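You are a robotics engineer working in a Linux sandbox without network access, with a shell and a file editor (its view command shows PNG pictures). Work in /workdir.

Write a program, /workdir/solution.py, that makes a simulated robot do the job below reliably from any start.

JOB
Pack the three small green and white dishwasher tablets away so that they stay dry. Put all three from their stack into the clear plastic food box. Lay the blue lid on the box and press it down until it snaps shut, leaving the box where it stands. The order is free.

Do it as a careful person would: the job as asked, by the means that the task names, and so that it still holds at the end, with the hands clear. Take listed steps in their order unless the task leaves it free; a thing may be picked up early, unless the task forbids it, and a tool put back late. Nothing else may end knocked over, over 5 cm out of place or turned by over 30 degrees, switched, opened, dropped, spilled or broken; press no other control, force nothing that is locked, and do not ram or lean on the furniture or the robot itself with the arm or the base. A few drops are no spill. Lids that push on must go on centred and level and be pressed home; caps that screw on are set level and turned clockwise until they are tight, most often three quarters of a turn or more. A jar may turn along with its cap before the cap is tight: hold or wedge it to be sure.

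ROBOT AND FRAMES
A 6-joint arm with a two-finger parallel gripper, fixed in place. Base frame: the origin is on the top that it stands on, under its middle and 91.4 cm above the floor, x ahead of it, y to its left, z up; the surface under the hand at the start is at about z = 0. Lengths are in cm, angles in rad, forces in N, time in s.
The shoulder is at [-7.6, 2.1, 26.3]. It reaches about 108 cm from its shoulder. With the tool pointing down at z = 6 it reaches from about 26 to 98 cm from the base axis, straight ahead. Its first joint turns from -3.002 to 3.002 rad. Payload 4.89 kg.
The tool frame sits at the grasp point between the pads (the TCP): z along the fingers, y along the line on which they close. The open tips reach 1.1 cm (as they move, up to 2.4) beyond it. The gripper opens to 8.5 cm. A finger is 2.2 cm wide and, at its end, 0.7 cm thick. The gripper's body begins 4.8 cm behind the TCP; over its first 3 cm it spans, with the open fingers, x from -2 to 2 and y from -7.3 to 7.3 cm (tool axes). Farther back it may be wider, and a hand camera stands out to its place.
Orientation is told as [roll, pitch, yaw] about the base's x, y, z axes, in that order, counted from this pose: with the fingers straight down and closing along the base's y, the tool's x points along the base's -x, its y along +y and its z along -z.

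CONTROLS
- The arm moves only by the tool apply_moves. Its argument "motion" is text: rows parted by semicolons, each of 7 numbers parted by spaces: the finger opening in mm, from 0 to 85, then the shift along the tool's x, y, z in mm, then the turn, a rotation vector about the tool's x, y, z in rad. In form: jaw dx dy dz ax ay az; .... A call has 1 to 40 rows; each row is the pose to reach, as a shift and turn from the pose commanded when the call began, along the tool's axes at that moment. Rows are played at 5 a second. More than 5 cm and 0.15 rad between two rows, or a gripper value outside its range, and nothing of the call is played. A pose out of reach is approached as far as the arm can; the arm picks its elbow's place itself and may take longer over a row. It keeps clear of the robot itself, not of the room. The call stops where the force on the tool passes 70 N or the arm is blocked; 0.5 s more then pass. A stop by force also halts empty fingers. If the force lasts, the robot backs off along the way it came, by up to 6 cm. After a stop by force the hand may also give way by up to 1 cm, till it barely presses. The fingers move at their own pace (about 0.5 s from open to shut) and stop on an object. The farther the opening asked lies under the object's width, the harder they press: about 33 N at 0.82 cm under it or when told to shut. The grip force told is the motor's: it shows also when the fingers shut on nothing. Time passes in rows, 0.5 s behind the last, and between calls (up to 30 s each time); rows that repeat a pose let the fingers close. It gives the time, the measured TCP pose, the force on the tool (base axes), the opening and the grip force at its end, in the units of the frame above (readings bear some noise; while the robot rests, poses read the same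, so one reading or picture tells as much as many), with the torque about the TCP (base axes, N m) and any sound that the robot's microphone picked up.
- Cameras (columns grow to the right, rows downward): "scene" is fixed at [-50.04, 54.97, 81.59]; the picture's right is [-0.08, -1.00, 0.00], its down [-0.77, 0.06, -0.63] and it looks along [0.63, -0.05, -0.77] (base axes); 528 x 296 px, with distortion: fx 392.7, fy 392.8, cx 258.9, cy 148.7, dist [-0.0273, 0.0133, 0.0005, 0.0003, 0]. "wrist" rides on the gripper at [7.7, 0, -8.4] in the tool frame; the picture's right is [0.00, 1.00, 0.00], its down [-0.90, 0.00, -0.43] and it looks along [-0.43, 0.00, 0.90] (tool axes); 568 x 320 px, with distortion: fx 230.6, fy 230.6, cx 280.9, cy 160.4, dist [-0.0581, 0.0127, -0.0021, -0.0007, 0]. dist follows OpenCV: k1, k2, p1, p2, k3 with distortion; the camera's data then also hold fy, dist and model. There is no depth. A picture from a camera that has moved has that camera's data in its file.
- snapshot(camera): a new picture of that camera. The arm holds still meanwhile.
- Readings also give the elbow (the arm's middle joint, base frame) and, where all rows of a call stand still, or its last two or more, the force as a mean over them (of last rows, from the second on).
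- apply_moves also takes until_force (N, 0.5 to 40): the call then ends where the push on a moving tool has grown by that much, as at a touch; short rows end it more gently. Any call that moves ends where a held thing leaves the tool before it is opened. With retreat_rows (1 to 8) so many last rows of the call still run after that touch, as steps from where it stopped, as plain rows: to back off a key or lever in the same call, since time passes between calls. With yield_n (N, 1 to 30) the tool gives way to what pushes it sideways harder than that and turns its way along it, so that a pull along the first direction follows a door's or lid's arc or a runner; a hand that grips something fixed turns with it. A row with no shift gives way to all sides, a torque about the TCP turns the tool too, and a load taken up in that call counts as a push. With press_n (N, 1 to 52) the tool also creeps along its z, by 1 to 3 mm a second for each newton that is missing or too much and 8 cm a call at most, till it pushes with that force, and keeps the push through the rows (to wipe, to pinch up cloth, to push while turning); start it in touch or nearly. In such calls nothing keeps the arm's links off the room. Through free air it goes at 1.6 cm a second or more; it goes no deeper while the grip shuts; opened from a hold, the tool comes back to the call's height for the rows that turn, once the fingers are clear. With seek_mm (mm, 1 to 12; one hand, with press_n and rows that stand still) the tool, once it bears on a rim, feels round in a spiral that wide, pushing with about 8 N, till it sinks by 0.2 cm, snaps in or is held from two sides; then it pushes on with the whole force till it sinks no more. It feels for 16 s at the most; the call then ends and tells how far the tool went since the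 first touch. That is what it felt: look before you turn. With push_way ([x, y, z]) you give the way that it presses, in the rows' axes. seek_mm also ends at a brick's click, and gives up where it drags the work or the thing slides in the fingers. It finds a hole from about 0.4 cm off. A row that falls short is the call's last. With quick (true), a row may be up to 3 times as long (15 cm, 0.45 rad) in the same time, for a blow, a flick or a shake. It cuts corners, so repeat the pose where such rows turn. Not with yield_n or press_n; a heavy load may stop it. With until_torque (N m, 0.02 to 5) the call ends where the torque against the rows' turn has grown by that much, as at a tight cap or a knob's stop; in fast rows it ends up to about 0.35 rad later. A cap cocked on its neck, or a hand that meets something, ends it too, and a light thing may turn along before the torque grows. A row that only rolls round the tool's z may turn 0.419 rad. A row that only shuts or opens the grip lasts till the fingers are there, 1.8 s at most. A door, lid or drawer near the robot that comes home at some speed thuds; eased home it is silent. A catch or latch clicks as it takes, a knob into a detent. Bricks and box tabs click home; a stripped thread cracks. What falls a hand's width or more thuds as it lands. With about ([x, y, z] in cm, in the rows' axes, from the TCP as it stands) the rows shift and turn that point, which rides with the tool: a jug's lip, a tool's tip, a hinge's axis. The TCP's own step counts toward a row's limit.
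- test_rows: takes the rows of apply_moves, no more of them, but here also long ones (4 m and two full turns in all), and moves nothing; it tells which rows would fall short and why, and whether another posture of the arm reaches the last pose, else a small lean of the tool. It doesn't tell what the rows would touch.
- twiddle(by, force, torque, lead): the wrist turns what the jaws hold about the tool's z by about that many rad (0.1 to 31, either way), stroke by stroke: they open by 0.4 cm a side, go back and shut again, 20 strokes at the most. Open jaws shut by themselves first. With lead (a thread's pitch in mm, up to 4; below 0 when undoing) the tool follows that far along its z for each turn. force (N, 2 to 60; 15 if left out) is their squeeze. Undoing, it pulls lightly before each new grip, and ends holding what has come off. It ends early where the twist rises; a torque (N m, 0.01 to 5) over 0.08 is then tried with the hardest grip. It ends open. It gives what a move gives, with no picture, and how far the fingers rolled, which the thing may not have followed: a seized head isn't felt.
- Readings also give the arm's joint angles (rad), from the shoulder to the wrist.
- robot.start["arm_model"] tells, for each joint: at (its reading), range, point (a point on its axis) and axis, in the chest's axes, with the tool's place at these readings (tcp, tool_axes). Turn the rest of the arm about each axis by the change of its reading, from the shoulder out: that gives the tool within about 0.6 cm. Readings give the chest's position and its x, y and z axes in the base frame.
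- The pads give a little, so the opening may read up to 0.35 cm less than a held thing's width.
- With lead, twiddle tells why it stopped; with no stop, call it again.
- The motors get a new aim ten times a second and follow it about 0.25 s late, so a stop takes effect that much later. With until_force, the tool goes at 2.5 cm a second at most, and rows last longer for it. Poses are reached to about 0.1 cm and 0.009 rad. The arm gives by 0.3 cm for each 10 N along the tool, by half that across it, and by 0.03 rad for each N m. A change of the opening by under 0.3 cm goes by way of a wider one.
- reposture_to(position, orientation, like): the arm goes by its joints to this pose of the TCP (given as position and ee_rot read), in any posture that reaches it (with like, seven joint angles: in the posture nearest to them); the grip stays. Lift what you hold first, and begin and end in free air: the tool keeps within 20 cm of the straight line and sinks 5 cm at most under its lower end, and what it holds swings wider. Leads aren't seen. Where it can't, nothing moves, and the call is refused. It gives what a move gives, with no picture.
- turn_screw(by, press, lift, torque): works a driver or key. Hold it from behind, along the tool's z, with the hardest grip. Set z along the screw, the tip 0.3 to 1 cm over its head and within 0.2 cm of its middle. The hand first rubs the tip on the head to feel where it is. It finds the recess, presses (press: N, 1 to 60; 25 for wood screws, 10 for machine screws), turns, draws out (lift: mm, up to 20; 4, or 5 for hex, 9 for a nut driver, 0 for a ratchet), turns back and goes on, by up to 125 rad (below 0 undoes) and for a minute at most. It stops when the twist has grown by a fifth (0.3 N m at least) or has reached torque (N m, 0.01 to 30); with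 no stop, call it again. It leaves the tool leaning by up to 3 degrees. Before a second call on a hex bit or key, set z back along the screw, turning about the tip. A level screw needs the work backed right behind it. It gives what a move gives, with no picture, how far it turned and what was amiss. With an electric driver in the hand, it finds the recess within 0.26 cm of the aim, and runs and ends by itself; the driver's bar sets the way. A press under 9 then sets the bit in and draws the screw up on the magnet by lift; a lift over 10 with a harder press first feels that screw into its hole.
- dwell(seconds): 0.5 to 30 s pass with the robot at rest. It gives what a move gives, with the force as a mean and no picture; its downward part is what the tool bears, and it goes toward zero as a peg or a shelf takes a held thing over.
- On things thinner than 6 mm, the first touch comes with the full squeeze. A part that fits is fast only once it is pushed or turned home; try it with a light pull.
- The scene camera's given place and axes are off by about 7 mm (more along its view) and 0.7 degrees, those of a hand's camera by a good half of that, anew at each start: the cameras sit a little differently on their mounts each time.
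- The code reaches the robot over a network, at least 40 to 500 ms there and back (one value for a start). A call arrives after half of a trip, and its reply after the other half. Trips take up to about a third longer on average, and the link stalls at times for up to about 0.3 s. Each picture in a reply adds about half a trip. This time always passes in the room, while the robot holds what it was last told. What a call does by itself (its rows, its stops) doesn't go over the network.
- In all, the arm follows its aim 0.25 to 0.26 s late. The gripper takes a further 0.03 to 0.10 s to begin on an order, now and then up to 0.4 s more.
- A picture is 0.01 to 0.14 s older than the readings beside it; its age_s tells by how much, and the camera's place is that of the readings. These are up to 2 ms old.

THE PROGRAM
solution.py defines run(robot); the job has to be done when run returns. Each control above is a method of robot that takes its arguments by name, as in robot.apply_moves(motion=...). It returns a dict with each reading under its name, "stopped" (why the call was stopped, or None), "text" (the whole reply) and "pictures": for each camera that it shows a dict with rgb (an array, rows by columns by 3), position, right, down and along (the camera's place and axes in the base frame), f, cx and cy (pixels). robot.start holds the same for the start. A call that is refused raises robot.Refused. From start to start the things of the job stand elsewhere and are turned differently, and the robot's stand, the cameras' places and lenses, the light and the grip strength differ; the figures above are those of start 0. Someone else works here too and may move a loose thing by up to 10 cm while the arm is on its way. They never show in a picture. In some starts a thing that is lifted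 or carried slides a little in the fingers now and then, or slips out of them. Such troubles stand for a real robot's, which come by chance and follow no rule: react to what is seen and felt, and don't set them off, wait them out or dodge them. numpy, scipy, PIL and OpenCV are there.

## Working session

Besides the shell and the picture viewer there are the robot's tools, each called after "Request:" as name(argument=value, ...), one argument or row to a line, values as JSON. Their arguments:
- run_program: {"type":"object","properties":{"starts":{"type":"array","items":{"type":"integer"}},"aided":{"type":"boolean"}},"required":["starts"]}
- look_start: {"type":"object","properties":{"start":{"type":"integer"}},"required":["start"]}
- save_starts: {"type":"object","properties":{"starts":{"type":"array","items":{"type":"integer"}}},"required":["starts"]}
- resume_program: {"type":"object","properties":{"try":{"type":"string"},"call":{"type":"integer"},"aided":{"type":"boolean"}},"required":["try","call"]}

Start 0 reads:
t: 0.0
position: [2.0, 63.27, 32.9]
ee_rot: [0.0, 0.0, 0.0]
wrist_force: [-0.1, 1.0, 0.2]
moment: [0.01, 0.02, 0.0]
gripper_width: 8.52
gripper_force: 0.1
joint angles: [1.421, 0.333, 0.0, 1.478, 1.813, 1.571, 1.421]
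elbow: [7.48, 13.63, 66.4]
chest position: [0.0, -0.01, 26.31]
chest axes: [[1.0, -0.0002, 0.0], [0.0002, 1.0, 0.0], [0.0, 0.0, 1.0]]
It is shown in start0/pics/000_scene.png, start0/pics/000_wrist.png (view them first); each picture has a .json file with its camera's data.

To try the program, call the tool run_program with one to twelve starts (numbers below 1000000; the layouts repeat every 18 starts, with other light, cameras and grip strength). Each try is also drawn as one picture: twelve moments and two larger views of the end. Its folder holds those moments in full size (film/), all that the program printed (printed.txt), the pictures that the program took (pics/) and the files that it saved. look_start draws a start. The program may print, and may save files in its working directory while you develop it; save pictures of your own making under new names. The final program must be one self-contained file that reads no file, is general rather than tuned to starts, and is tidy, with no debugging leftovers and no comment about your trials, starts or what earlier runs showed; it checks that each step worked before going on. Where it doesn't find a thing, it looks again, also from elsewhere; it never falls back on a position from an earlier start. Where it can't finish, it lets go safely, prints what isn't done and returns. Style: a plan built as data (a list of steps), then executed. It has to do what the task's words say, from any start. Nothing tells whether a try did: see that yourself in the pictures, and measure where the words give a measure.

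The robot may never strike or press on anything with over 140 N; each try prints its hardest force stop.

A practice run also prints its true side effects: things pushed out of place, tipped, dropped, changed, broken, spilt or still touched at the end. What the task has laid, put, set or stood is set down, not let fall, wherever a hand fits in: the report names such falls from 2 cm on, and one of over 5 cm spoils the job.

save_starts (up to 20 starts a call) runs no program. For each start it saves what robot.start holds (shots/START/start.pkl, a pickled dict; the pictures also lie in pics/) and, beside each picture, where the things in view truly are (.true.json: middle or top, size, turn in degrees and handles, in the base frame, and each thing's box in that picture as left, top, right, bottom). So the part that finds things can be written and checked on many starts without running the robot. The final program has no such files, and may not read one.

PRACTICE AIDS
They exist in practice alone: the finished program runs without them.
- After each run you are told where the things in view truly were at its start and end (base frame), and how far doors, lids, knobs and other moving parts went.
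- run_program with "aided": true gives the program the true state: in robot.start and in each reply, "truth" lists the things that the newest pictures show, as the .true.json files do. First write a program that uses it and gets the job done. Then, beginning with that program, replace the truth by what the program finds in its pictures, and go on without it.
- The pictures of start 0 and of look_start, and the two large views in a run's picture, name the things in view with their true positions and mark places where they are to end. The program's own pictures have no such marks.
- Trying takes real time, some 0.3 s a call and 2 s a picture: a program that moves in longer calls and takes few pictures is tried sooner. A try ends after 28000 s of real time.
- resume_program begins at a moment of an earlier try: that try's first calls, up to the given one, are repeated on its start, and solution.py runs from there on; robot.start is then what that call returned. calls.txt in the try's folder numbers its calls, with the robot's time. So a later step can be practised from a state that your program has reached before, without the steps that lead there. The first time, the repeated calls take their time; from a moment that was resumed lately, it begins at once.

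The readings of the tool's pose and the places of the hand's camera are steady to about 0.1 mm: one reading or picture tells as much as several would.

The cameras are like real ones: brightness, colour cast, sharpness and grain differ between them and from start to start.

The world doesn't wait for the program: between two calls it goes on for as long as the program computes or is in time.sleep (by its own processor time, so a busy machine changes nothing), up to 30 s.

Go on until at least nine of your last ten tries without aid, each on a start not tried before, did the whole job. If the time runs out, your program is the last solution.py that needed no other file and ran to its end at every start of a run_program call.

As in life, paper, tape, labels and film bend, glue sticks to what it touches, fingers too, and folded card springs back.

```bash
cd /workdir; ls -laR . | head -50; cat start0/pics/*.json; nproc; free -g; python3 -c "import cv2,scipy,numpy,sys;print(cv2.__version__,scipy.__version__,numpy.__version__,sys.version)"; pip list 2>/dev/null
```

```text
.:
total 16
drwxr-xr-x  4 agent agent 4096 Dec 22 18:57 .
drwxr-xr-x 22 root  root  4096 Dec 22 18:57 ..
drwxr-xr-x  2 agent agent 4096 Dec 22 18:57 pics
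drwxr-xr-x  3 agent agent 4096 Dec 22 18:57 start0

./pics:
total 8
drwxr-xr-x 2 agent agent 4096 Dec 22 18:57 .
drwxr-xr-x 4 agent agent 4096 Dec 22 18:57 ..

./start0:
total 12
drwxr-xr-x 3 agent agent 4096 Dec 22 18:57 .
drwxr-xr-x 4 agent agent 4096 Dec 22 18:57 ..
drwxr-xr-x 2 agent agent 4096 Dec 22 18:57 pics

./start0/pics:
total 476
drwxr-xr-x 2 agent agent   4096 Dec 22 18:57 .
drwxr-xr-x 3 agent agent   4096 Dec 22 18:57 ..
-rw-r--r-- 1 agent agent    274 Jan  1  1970 000_scene.json
-rw-r--r-- 1 agent agent 227845 Jan  1  1970 000_scene.png
-rw-r--r-- 1 agent agent    274 Jan  1  1970 000_wrist.json
-rw-r--r-- 1 agent agent 239656 Jan  1  1970 000_wrist.png
{"position": [-50.04, 54.97, 81.59], "right": [-0.084, -0.9965, 0.0], "down": [-0.7701, 0.0649, -0.6347], "along": [0.6324, -0.0533, -0.7728], "f": 392.7, "cx": 258.9, "cy": 148.7, "fy": 392.8, "dist": [-0.0273, 0.0133, 0.0005, 0.0003, 0], "model": "radial", "age_s": 0.099}{"position": [-5.74, 63.23, 41.26], "right": [0.0008, 1.0, -0.0001], "down": [0.9024, -0.0007, 0.4311], "along": [0.4311, -0.0004, -0.9024], "f": 230.6, "cx": 280.9, "cy": 160.4, "fy": 230.6, "dist": [-0.0581, 0.0127, -0.0021, -0.0007, 0], "model": "radial", "age_s": 0.029}2
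               total        used        free      shared  buff/cache   available
Mem:               3           0           3           0           0           3
Swap:              0           0           0
4.12.0 1.16.1 2.3.5 3.13.15 (main, Aug  5 2026, 12:25:43) [GCC 15.3.0]
```

View /workdir/start0/pics/000_scene.png

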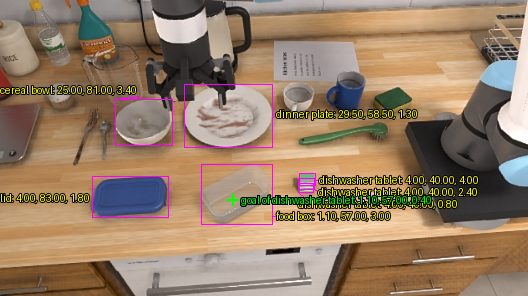

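View /workdir/start0/pics/000_wrist.png

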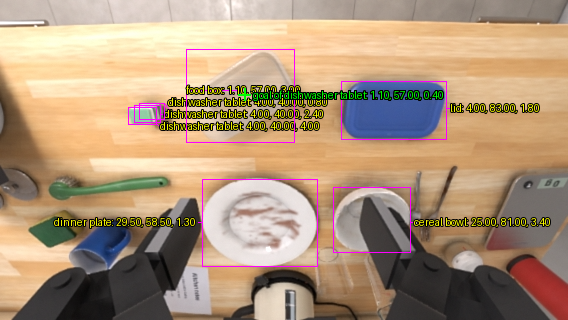

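Request:
save_starts(
  starts=[0,1,2,3,4,5,6,7,8,9,10,11,12,13,14,15,16,17],
)

```text
shots/0: start.pkl, pics/000_scene.true.json, pics/000_wrist.true.json
shots/1: start.pkl, pics/000_scene.true.json, pics/000_wrist.true.json
shots/2: start.pkl, pics/000_scene.true.json, pics/000_wrist.true.json
shots/3: start.pkl, pics/000_scene.true.json, pics/000_wrist.true.json
shots/4: start.pkl, pics/000_scene.true.json, pics/000_wrist.true.json
shots/5: start.pkl, pics/000_scene.true.json, pics/000_wrist.true.json
shots/6: start.pkl, pics/000_scene.true.json, pics/000_wrist.true.json
shots/7: start.pkl, pics/000_scene.true.json, pics/000_wrist.true.json
shots/8: start.pkl, pics/000_scene.true.json, pics/000_wrist.true.json
shots/9: start.pkl, pics/000_scene.true.json, pics/000_wrist.true.json
shots/10: start.pkl, pics/000_scene.true.json, pics/000_wrist.true.json
shots/11: start.pkl, pics/000_scene.true.json, pics/000_wrist.true.json
shots/12: start.pkl, pics/000_scene.true.json, pics/000_wrist.true.json
shots/13: start.pkl, pics/000_scene.true.json, pics/000_wrist.true.json
shots/14: start.pkl, pics/000_scene.true.json, pics/000_wrist.true.json
shots/15: start.pkl, pics/000_scene.true.json, pics/000_wrist.true.json
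shots/16: start.pkl, pics/000_scene.true.json, pics/000_wrist.true.json
shots/17: start.pkl, pics/000_scene.true.json, pics/000_wrist.true.json
```

```bash
cd /workdir; ls shots/0 shots/0/pics; cat shots/0/pics/*.true.json; python3 -c "
import pickle
d=pickle.load(open('shots/0/start.pkl','rb'))
for k,v in d.items():
    if k=='pictures':
        for c,p in v.items():
            print(c,{a:(b.shape if hasattr(b,'shape') and a=='rgb' else b) for a,b in p.items()})
    else: print(k,repr(v))
"
```

```text
shots/0:
pics
start.pkl

shots/0/pics:
000_scene.json
000_scene.png
000_scene.true.json
000_wrist.json
000_wrist.png
000_wrist.true.json
{"time_s": 0.0, "things": [{"name": "dishwasher tablet", "centre": [4.0, 40.0, 4.0], "size": [3.6, 2.6, 1.6], "yaw": -90.0, "tilt": 0, "foot_top_z": [3.2, 4.8], "box": [299, 173, 315, 185]}, {"name": "food box", "top": [1.1, 57.0, 0.4], "size": [13.0, 5.8], "yaw": -61.0}, {"name": "dishwasher tablet", "centre": [4.0, 40.0, 2.4], "size": [3.6, 2.6, 1.6], "yaw": -90.0, "tilt": 0, "foot_top_z": [1.6, 3.2], "box": [298, 178, 314, 189]}, {"name": "dishwasher tablet", "centre": [4.0, 40.0, 0.8], "size": [3.6, 2.6, 1.6], "yaw": -90.0, "tilt": 0, "foot_top_z": [0.0, 1.6], "box": [298, 183, 313, 192]}, {"name": "food box", "centre": [1.1, 57.0, 3.0], "size": [16.2, 9.0, 6.1], "yaw": -61.0, "tilt": 0, "foot_top_z": [0.0, 6.1], "box": [201, 164, 272, 224]}, {"name": "lid", "centre": [4.0, 83.0, 1.8], "size": [17.0, 9.8, 1.7], "yaw": -90.0, "tilt": 0, "foot_top_z": [1.0, 2.7], "box": [92, 176, 168, 217]}, {"name": "cereal bowl", "centre": [25.0, 81.0, 3.4], "size": [15.0, 14.8, 6.8], "yaw": -90.0, "tilt": 0, "foot_top_z": [0.0, 6.8], "box": [115, 99, 172, 145]}, {"name": "dinner plate", "centre": [29.5, 58.5, 1.3], "size": [25.0, 24.6, 2.5], "yaw":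 -90.0, "tilt": 0, "foot_top_z": [0.0, 2.5], "box": [184, 84, 272, 147]}]}{"time_s": 0.0, "things": [{"name": "dishwasher tablet", "centre": [4.0, 40.0, 4.0], "size": [3.6, 2.6, 1.6], "yaw": -90.0, "tilt": 0, "foot_top_z": [3.2, 4.8], "box": [128, 107, 156, 124]}, {"name": "food box", "top": [1.1, 57.0, 0.4], "size": [13.0, 5.8], "yaw": -61.0}, {"name": "dishwasher tablet", "centre": [4.0, 40.0, 2.4], "size": [3.6, 2.6, 1.6], "yaw": -90.0, "tilt": 0, "foot_top_z": [1.6, 3.2], "box": [134, 105, 160, 122]}, {"name": "dishwasher tablet", "centre": [4.0, 40.0, 0.8], "size": [3.6, 2.6, 1.6], "yaw": -90.0, "tilt": 0, "foot_top_z": [0.0, 1.6], "box": [139, 103, 164, 119]}, {"name": "food box", "centre": [1.1, 57.0, 3.0], "size": [16.2, 9.0, 6.1], "yaw": -61.0, "tilt": 0, "foot_top_z": [0.0, 6.1], "box": [186, 49, 294, 142]}, {"name": "lid", "centre": [4.0, 83.0, 1.8], "size": [17.0, 9.8, 1.7], "yaw": -90.0, "tilt": 0, "foot_top_z": [1.0, 2.7], "box": [341, 81, 446, 139]}, {"name": "cereal bowl", "centre": [25.0, 81.0, 3.4], "size": [15.0, 14.8, 6.8], "yaw": -90.0, "tilt": 0, "foot_top_z": [0.0, 6.8], "box": [333, 187, 410, 252]}, {"name": "dinner plate", "centre": [29.5, 58.5, 1.3], "size": [25.0, 24.6, 2.5], "yaw": -90.0, "tilt": 0, "foot_top_z": [0.0, 2.5], "box": [202, 179, 317, 266]}]}stopped None
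text 't: 0.0\nposition: [2.0, 63.27, 32.9]\nee_rot: [0.0, 0.0, 0.0]\nwrist_force: [-0.1, 1.0, 0.2]\nmoment: [0.01, 0.02, 0.0]\ngripper_width: 8.52\ngripper_force: 0.1\njoint angles: [1.421, 0.333, 0.0, 1.478, 1.813, 1.571, 1.421]\nelbow: [7.48, 13.63, 66.4]\nchest position: [0.0, -0.01, 26.31]\nchest axes: [[1.0, -0.0002, 0.0], [0.0002, 1.0, 0.0], [0.0, 0.0, 1.0]]'
t 0.0
position [2.0, 63.27, 32.9]
ee_rot [0.0, 0.0, 0.0]
wrist_force [-0.1, 1.0, 0.2]
moment [0.01, 0.02, 0.0]
gripper_width 8.52
gripper_force 0.1
joint angles [1.421, 0.333, 0.0, 1.478, 1.813, 1.571, 1.421]
elbow [7.48, 13.63, 66.4]
chest position [0.0, -0.01, 26.31]
chest axes [[1.0, -0.0002, 0.0], [0.0002, 1.0, 0.0], [0.0, 0.0, 1.0]]
scene {'position': array([-50.04,  54.97,  81.59]), 'right': array([-0.084 , -0.9965,  0.    ]), 'down': array([-0.7701,  0.0649, -0.6347]), 'along': array([ 0.6324, -0.0533, -0.7728]), 'f': 392.7, 'cx': 258.9, 'cy': 148.7, 'fy': 392.8, 'dist': array([-0.0273,  0.0133,  0.0005,  0.0003,  0.    ]), 'model': 'radial', 'age_s': 0.099, 'rgb': (296, 528, 3)}
wrist {'position': array([-5.74, 63.23, 41.26]), 'right': array([ 8.e-04,  1.e+00, -1.e-04]), 'down': array([ 9.024e-01, -7.000e-04,  4.311e-01]), 'along': array([ 4.311e-01, -4.000e-04, -9.024e-01]), 'f': 230.6, 'cx': 280.9, 'cy': 160.4, 'fy': 230.6, 'dist': array([-0.0581,  0.0127, -0.0021, -0.0007,  0.    ]), 'model': 'radial', 'age_s': 0.029, 'rgb': (320, 568, 3)}
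arm_model {'at': [1.42122, 0.33318, 0.0, 1.47917, 1.81252, 1.5708, 1.4214], 'range': [[-2.96706, 2.96706], [-1.65806, 1.95477], [0.0, 0.0], [0.03491, 2.86234], [-1.15192, 4.76475], [-2.96706, 2.96706], [-3.05433, 3.05433]], 'point': [[6.0, 0.0, 0.0], [-7.65, 2.06, 0.0], [-7.65, 2.06, 0.0], [7.38, 13.85, 40.17], [13.05, 51.49, 30.79], [0.49, 53.38, 30.79], [1.98, 63.27, 20.8]], 'axis': [[0.0, 0.0, 1.0], [-0.9888, 0.149, 0.0], [0.0, 0.0, 0.0], [-0.9888, 0.149, 0.0], [0.9888, -0.149, 0.0], [-0.149, -0.9888, -0.0003], [0.0001, 0.0003, -1.0]], 'slides': [False, False, False, False, False, False, False], 'tcp': [1.98, 63.27, 6.59], 'tool_axes': [[-1.0, 0.0002, -0.0001], [0.0002, 1.0, 0.0003], [0.0001, 0.0003, -1.0]]}
```

```bash
cd /workdir; mkdir -p dev; cat > dev/mont.py <<'E'
import pickle,numpy as np,cv2
for cam in ['scene','wrist']:
  for part in range(2):
    ims=[]
    for s in range(part*9,part*9+9):
        d=pickle.load(open(f'shots/{s}/start.pkl','rb'))
        im=np.zeros((360,640,3),np.uint8)
        r=d['pictures'][cam]['rgb']; print(s,cam,r.shape,d['pictures'][cam]['f'],d['pictures'][cam]['position'],d['position'],d['ee_rot'])
        h,w=r.shape[:2]; im[:min(h,360),:min(w,640)]=r[:360,:640,::-1]
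        cv2.putText(im,str(s),(5,20),0,0.7,(0,0,255),2)
        ims.append(im)
    cv2.imwrite(f'dev/m_{cam}{part}.png',np.vstack([np.hstack(ims[i:i+3]) for i in (0,3,6)]))
E
python3 dev/mont.py
```

```text
0 scene (296, 528, 3) 392.7 [-50.04  54.97  81.59] [2.0, 63.27, 32.9] [0.0, 0.0, 0.0]
1 scene (296, 528, 3) 388.7 [-52.87  67.09  69.02] [28.08, 51.52, 34.13] [0.0, 0.0, 0.0]
2 scene (296, 528, 3) 392.7 [94.9  28.39 65.65] [22.25, 59.9, 28.96] [0.0, 0.0, 0.0]
3 scene (296, 528, 3) 392.7 [-85.57  66.7   79.67] [31.95, 34.99, 37.72] [0.0, 0.0, 0.0]
4 scene (296, 528, 3) 392.7 [-55.36  -5.08  35.38] [-7.6, 43.04, 30.16] [0.0, 0.0, 0.0]
5 scene (296, 528, 3) 392.7 [-63.13  29.32  66.55] [-6.75, 61.92, 28.49] [0.0, 0.0, 0.0]
6 scene (296, 528, 3) 392.7 [-90.74  49.14  76.72] [26.85, 42.61, 36.24] [0.0, 0.0, 0.0]
7 scene (296, 528, 3) 392.7 [-71.97  15.23  61.47] [-25.92, 54.08, 36.97] [0.0, 0.0, 0.0]
8 scene (296, 528, 3) 392.7 [-58.16  32.33  48.93] [33.47, 33.58, 33.08] [0.0, 0.0, 0.0]
9 scene (296, 528, 3) 392.7 [56.64 64.56 74.49] [-12.11, 48.21, 30.49] [0.0, 0.002, 0.0]
10 scene (296, 528, 3) 392.7 [-73.75  61.51  42.24] [1.04, 49.87, 30.8] [0.0, 0.0, 0.0]
11 scene (296, 528, 3) 392.7 [-70.79  40.83  58.21] [-11.96, 48.86, 32.71] [0.0, 0.0, 0.0]
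12 scene (296, 528, 3) 392.7 [ 39.59 125.77  37.56] [33.12, 45.24, 35.83] [0.0, 0.0, 0.0]
13 scene (296, 528, 3) 392.7 [-47.15  17.65  67.45] [-2.72, 49.73, 32.55] [0.0, 0.0, 0.0]
14 scene (296, 528, 3) 392.7 [ 19.26 119.79  61.5 ] [-0.46, 50.57, 35.25] [0.0, 0.0, 0.0]
15 scene (296, 528, 3) 392.7 [-44.65  83.26  71.1 ] [10.16, 48.73, 33.45] [0.0, 0.0, 0.0]
16 scene (296, 528, 3) 370.2 [ 33.24 117.03  62.29] [40.33, 41.56, 27.83] [0.0, 0.0, 0.0]
17 scene (296, 528, 3) 392.7 [-25.84  53.5   73.69] [36.23, 41.55, 37.43] [0.0, 0.0, 0.002]
0 wrist (320, 568, 3) 230.6 [-5.74 63.23 41.26] [2.0, 63.27, 32.9] [0.0, 0.0, 0.0]
1 wrist (320, 568, 3) 230.6 [20.32 51.56 42.53] [28.08, 51.52, 34.13] [0.0, 0.0, 0.0]
2 wrist (320, 568, 3) 230.6 [14.63 59.9  37.37] [22.25, 59.9, 28.96] [0.0, 0.0, 0.0]
3 wrist (320, 568, 3) 230.6 [24.26 34.94 46.13] [31.95, 34.99, 37.72] [0.0, 0.0, 0.0]
4 wrist (320, 568, 3) 230.6 [-15.2   43.07  38.55] [-7.6, 43.04, 30.16] [0.0, 0.0, 0.0]
5 wrist (320, 568, 3) 230.6 [-14.5   61.83  36.91] [-6.75, 61.92, 28.49] [0.0, 0.0, 0.0]
6 wrist (320, 568, 3) 230.6 [19.22 42.63 44.64] [26.85, 42.61, 36.24] [0.0, 0.0, 0.0]
7 wrist (320, 568, 3) 230.6 [-33.67  54.    45.36] [-25.92, 54.08, 36.97] [0.0, 0.0, 0.0]
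8 wrist (320, 568, 3) 230.6 [25.87 33.57 41.5 ] [33.47, 33.58, 33.08] [0.0, 0.0, 0.0]
9 wrist (320, 568, 3) 230.6 [-19.7   48.2   38.88] [-12.11, 48.21, 30.49] [0.0, 0.002, 0.0]
10 wrist (320, 568, 3) 230.6 [-6.59 49.83 39.22] [1.04, 49.87, 30.8] [0.0, 0.0, 0.0]
11 wrist (320, 568, 3) 230.6 [-19.61  48.95  41.12] [-11.96, 48.86, 32.71] [0.0, 0.0, 0.0]
12 wrist (320, 568, 3) 230.6 [25.46 45.3  44.23] [33.12, 45.24, 35.83] [0.0, 0.0, 0.0]
13 wrist (320, 568, 3) 230.6 [-10.35  49.76  40.97] [-2.72, 49.73, 32.55] [0.0, 0.0, 0.0]
14 wrist (320, 568, 3) 230.6 [-8.09 50.53 43.66] [-0.46, 50.57, 35.25] [0.0, 0.0, 0.0]
15 wrist (320, 568, 3) 230.6 [ 2.47 48.68 41.88] [10.16, 48.73, 33.45] [0.0, 0.0, 0.0]
16 wrist (320, 568, 3) 230.6 [32.58 41.54 36.25] [40.33, 41.56, 27.83] [0.0, 0.0, 0.0]
17 wrist (320, 568, 3) 230.6 [28.59 41.52 45.85] [36.23, 41.55, 37.43] [0.0, 0.0, 0.002]
```

View /workdir/dev/m_scene0.png

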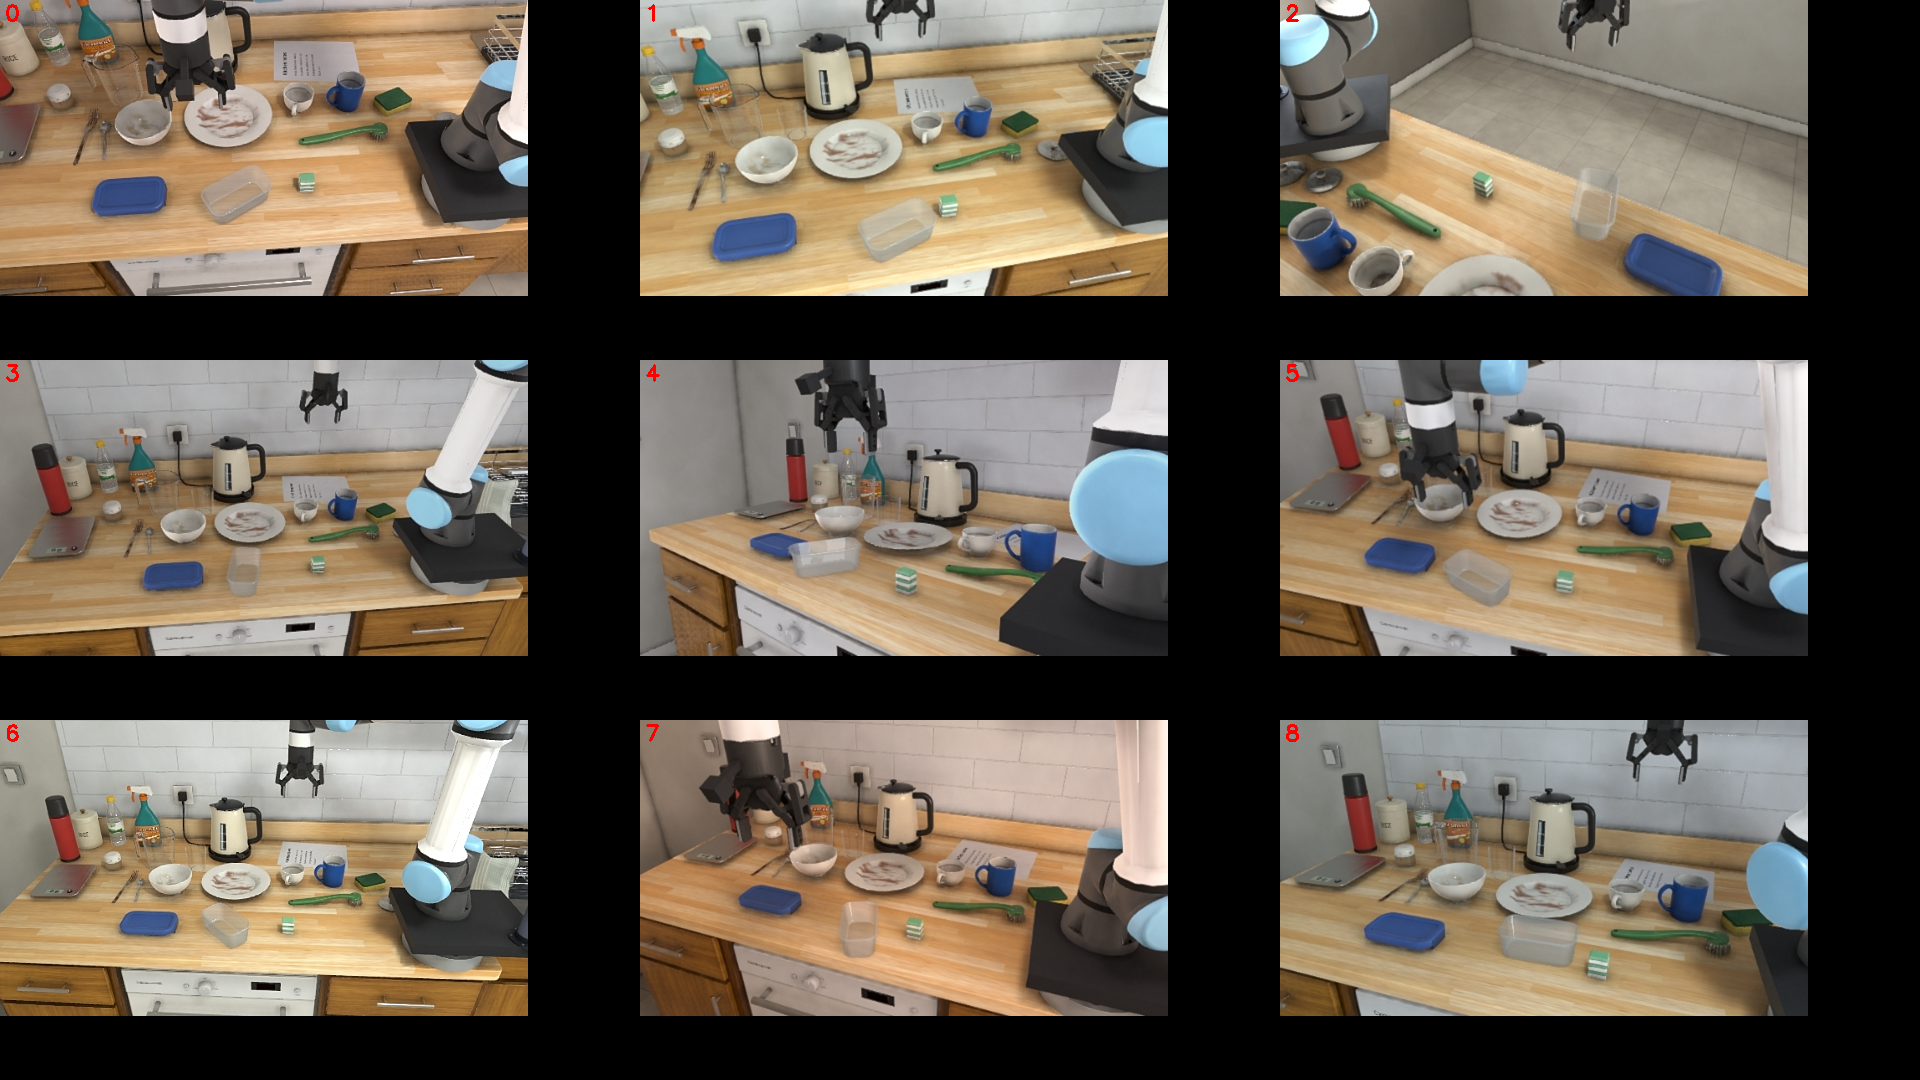

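View /workdir/dev/m_wrist0.png

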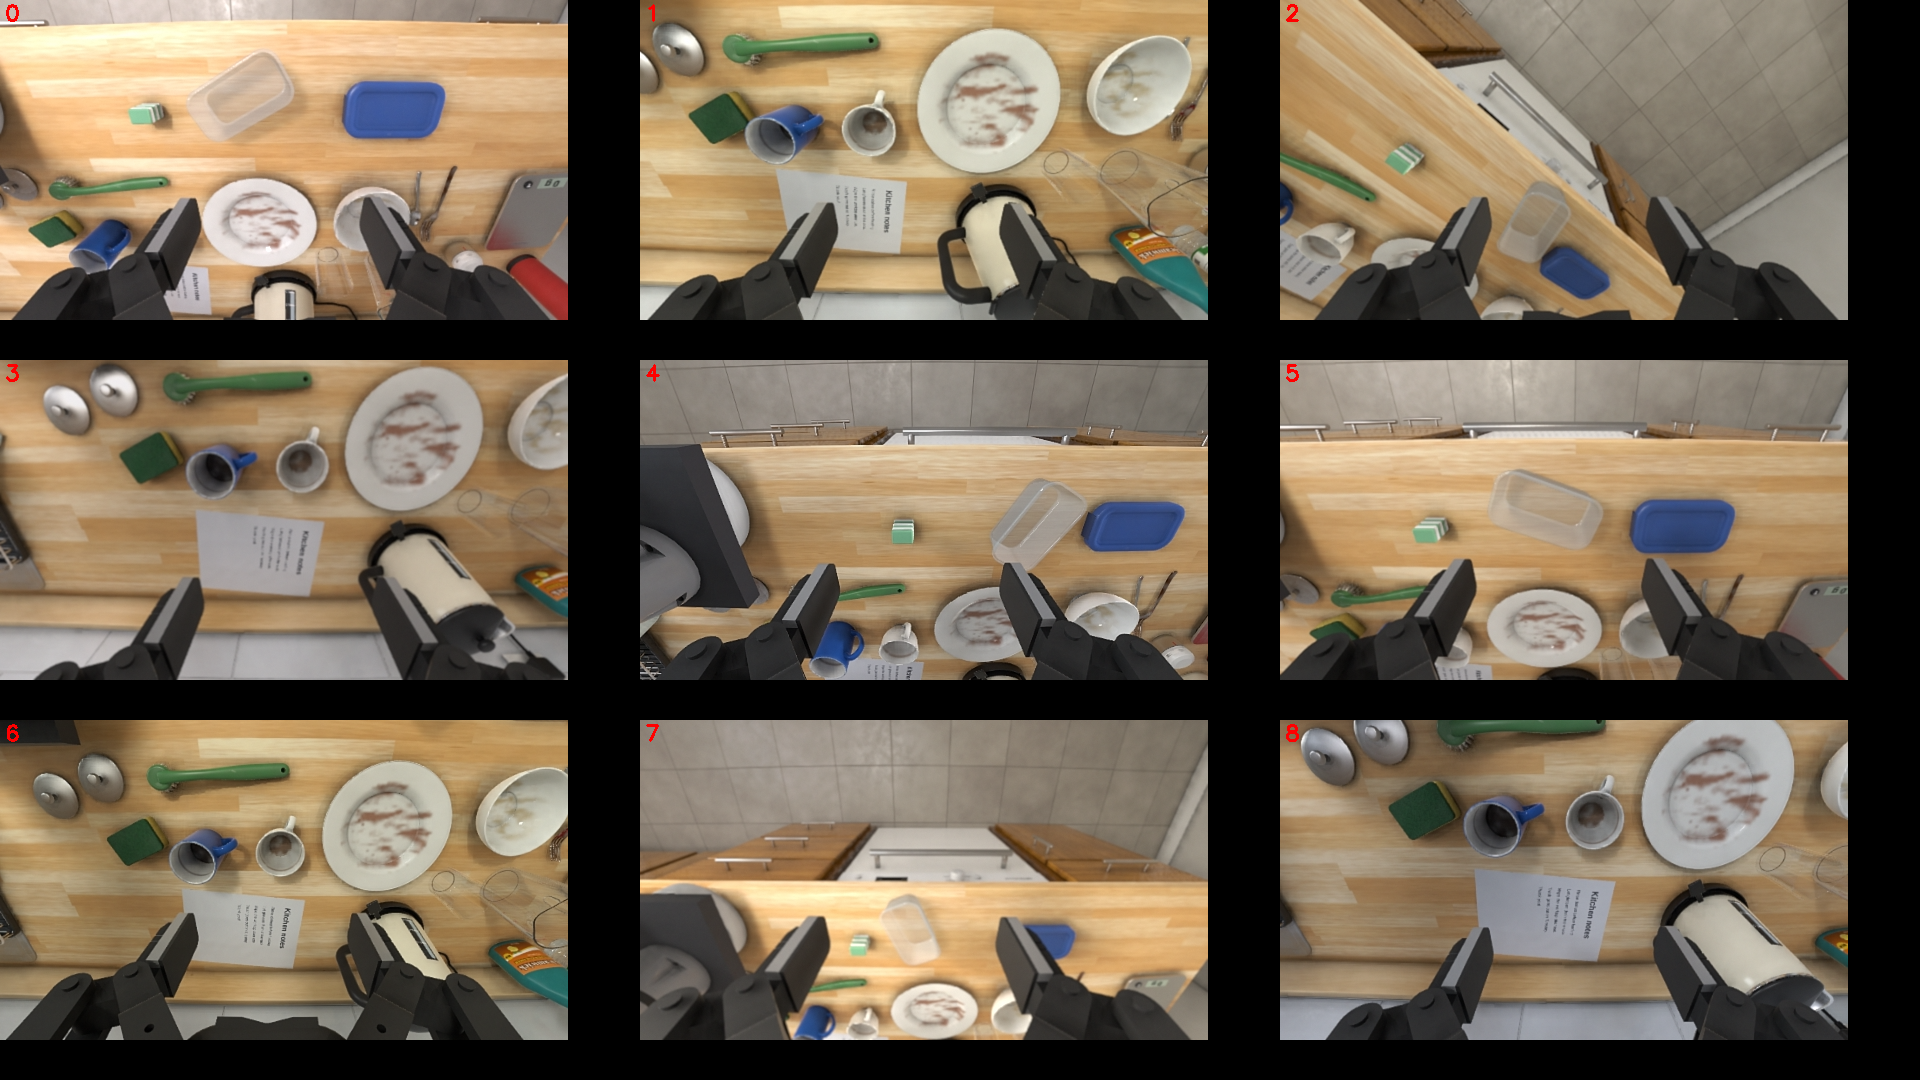

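View /workdir/dev/m_scene1.png

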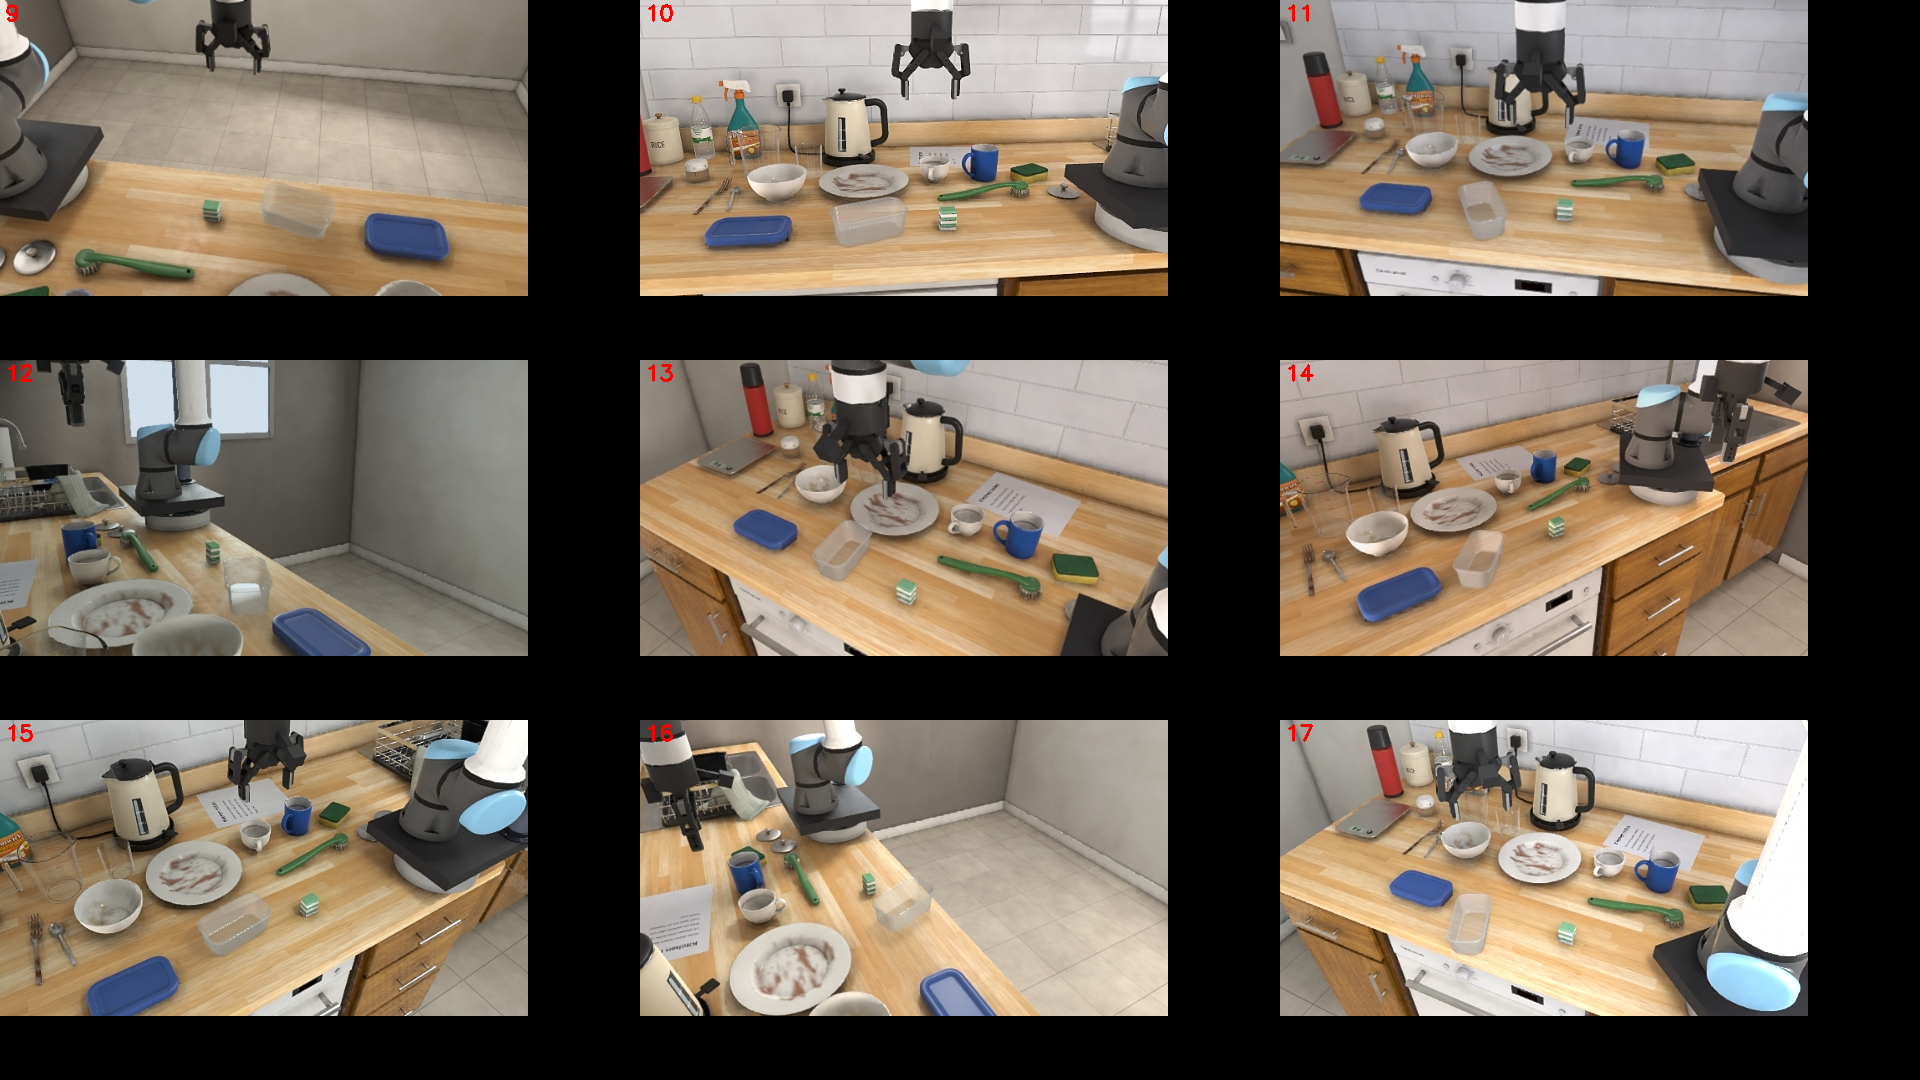

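View /workdir/dev/m_wrist1.png

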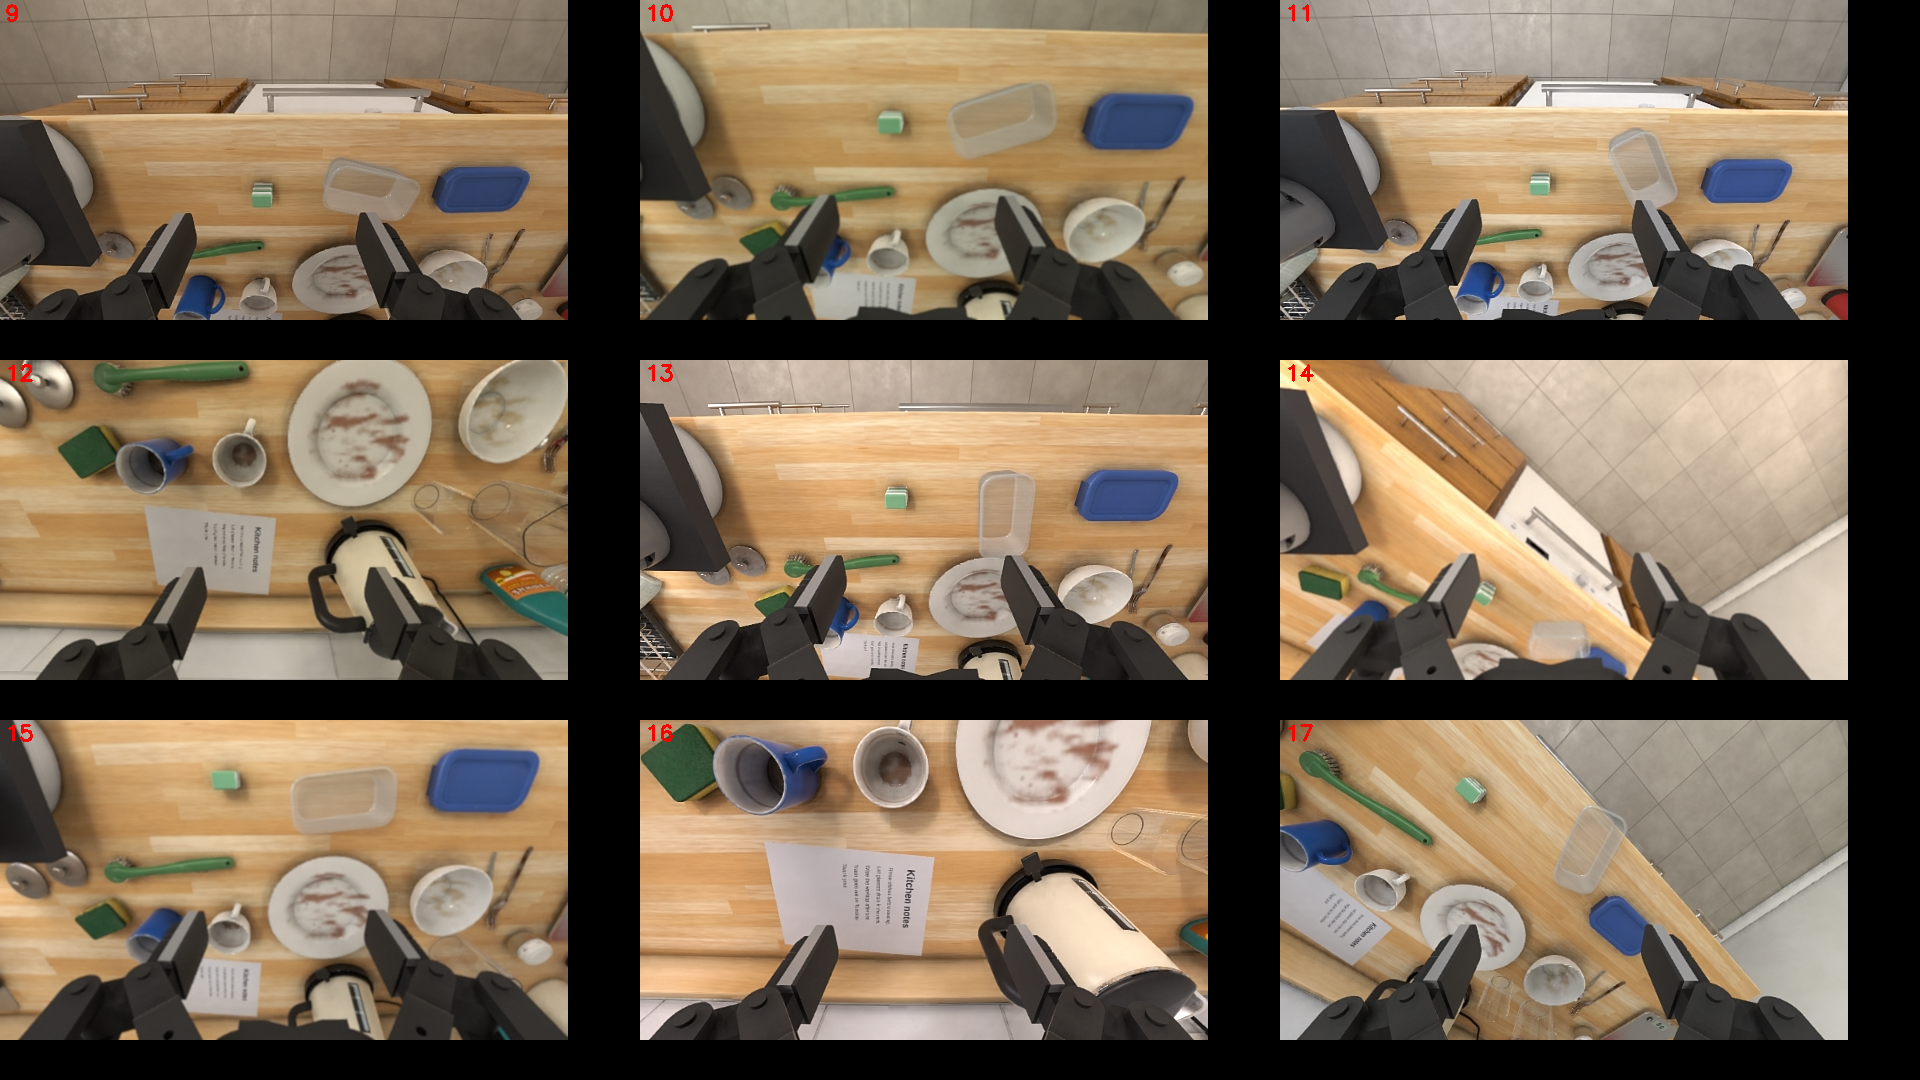

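```bash
cd /workdir; python3 -c "
import json
for s in range(18):
    seen=set()
    print('--',s)
    for c in ['scene','wrist']:
        for t in json.load(open(f'shots/{s}/pics/000_{c}.true.json'))['things']:
            k=(t['name'],str(t.get('centre',t.get('top'))))
            if k in seen: continue
            seen.add(k)
            print('  ',c[0],t['name'],t.get('centre',t.get('top')),t['size'],t['yaw'],t.get('tilt'),t.get('foot_top_z'),{k:v for k,v in t.items() if k not in ('name','centre','top','size','yaw','tilt','foot_top_z','box')} or '')
"
```

```text
-- 0
   s dishwasher tablet [4.0, 40.0, 4.0] [3.6, 2.6, 1.6] -90.0 0 [3.2, 4.8] 
   s food box [1.1, 57.0, 0.4] [13.0, 5.8] -61.0 None None 
   s dishwasher tablet [4.0, 40.0, 2.4] [3.6, 2.6, 1.6] -90.0 0 [1.6, 3.2] 
   s dishwasher tablet [4.0, 40.0, 0.8] [3.6, 2.6, 1.6] -90.0 0 [0.0, 1.6] 
   s food box [1.1, 57.0, 3.0] [16.2, 9.0, 6.1] -61.0 0 [0.0, 6.1] 
   s lid [4.0, 83.0, 1.8] [17.0, 9.8, 1.7] -90.0 0 [1.0, 2.7] 
   s cereal bowl [25.0, 81.0, 3.4] [15.0, 14.8, 6.8] -90.0 0 [0.0, 6.8] 
   s dinner plate [29.5, 58.5, 1.3] [25.0, 24.6, 2.5] -90.0 0 [0.0, 2.5] 
-- 1
   s dishwasher tablet [4.0, 45.0, 4.0] [3.6, 2.6, 1.6] -90.0 0 [3.2, 4.8] 
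   s food box [-1.4, 57.7, 0.4] [13.0, 5.8] -70.0 None None 
   s dishwasher tablet [4.0, 45.0, 2.4] [3.6, 2.6, 1.6] -90.0 0 [1.6, 3.2] 
   s dishwasher tablet [4.0, 45.0, 0.8] [3.6, 2.6, 1.6] -90.0 0 [0.0, 1.6] 
   s food box [-1.4, 57.7, 3.0] [16.2, 9.0, 6.1] -70.0 0 [0.0, 6.1] 
   s teacup [31.5, 43.5, 3.1] [11.2, 8.6, 6.2] 160.0 0 [0.0, 6.2] {'handles': [[26.6, 45.3, 4.0]]}Traceback (most recent call last):
  File "<string>", line 11, in <module>
    print('  ',c[0],t['name'],t.get('centre',t.get('top')),t['size'],t['yaw'],t.get('tilt'),t.get('foot_top_z'),{k:v for k,v in t.items() if k not in ('name','centre','top','size','yaw','tilt','foot_top_z','box')} or '')
                                                           ~^^^^^^^^
KeyError: 'size'
```

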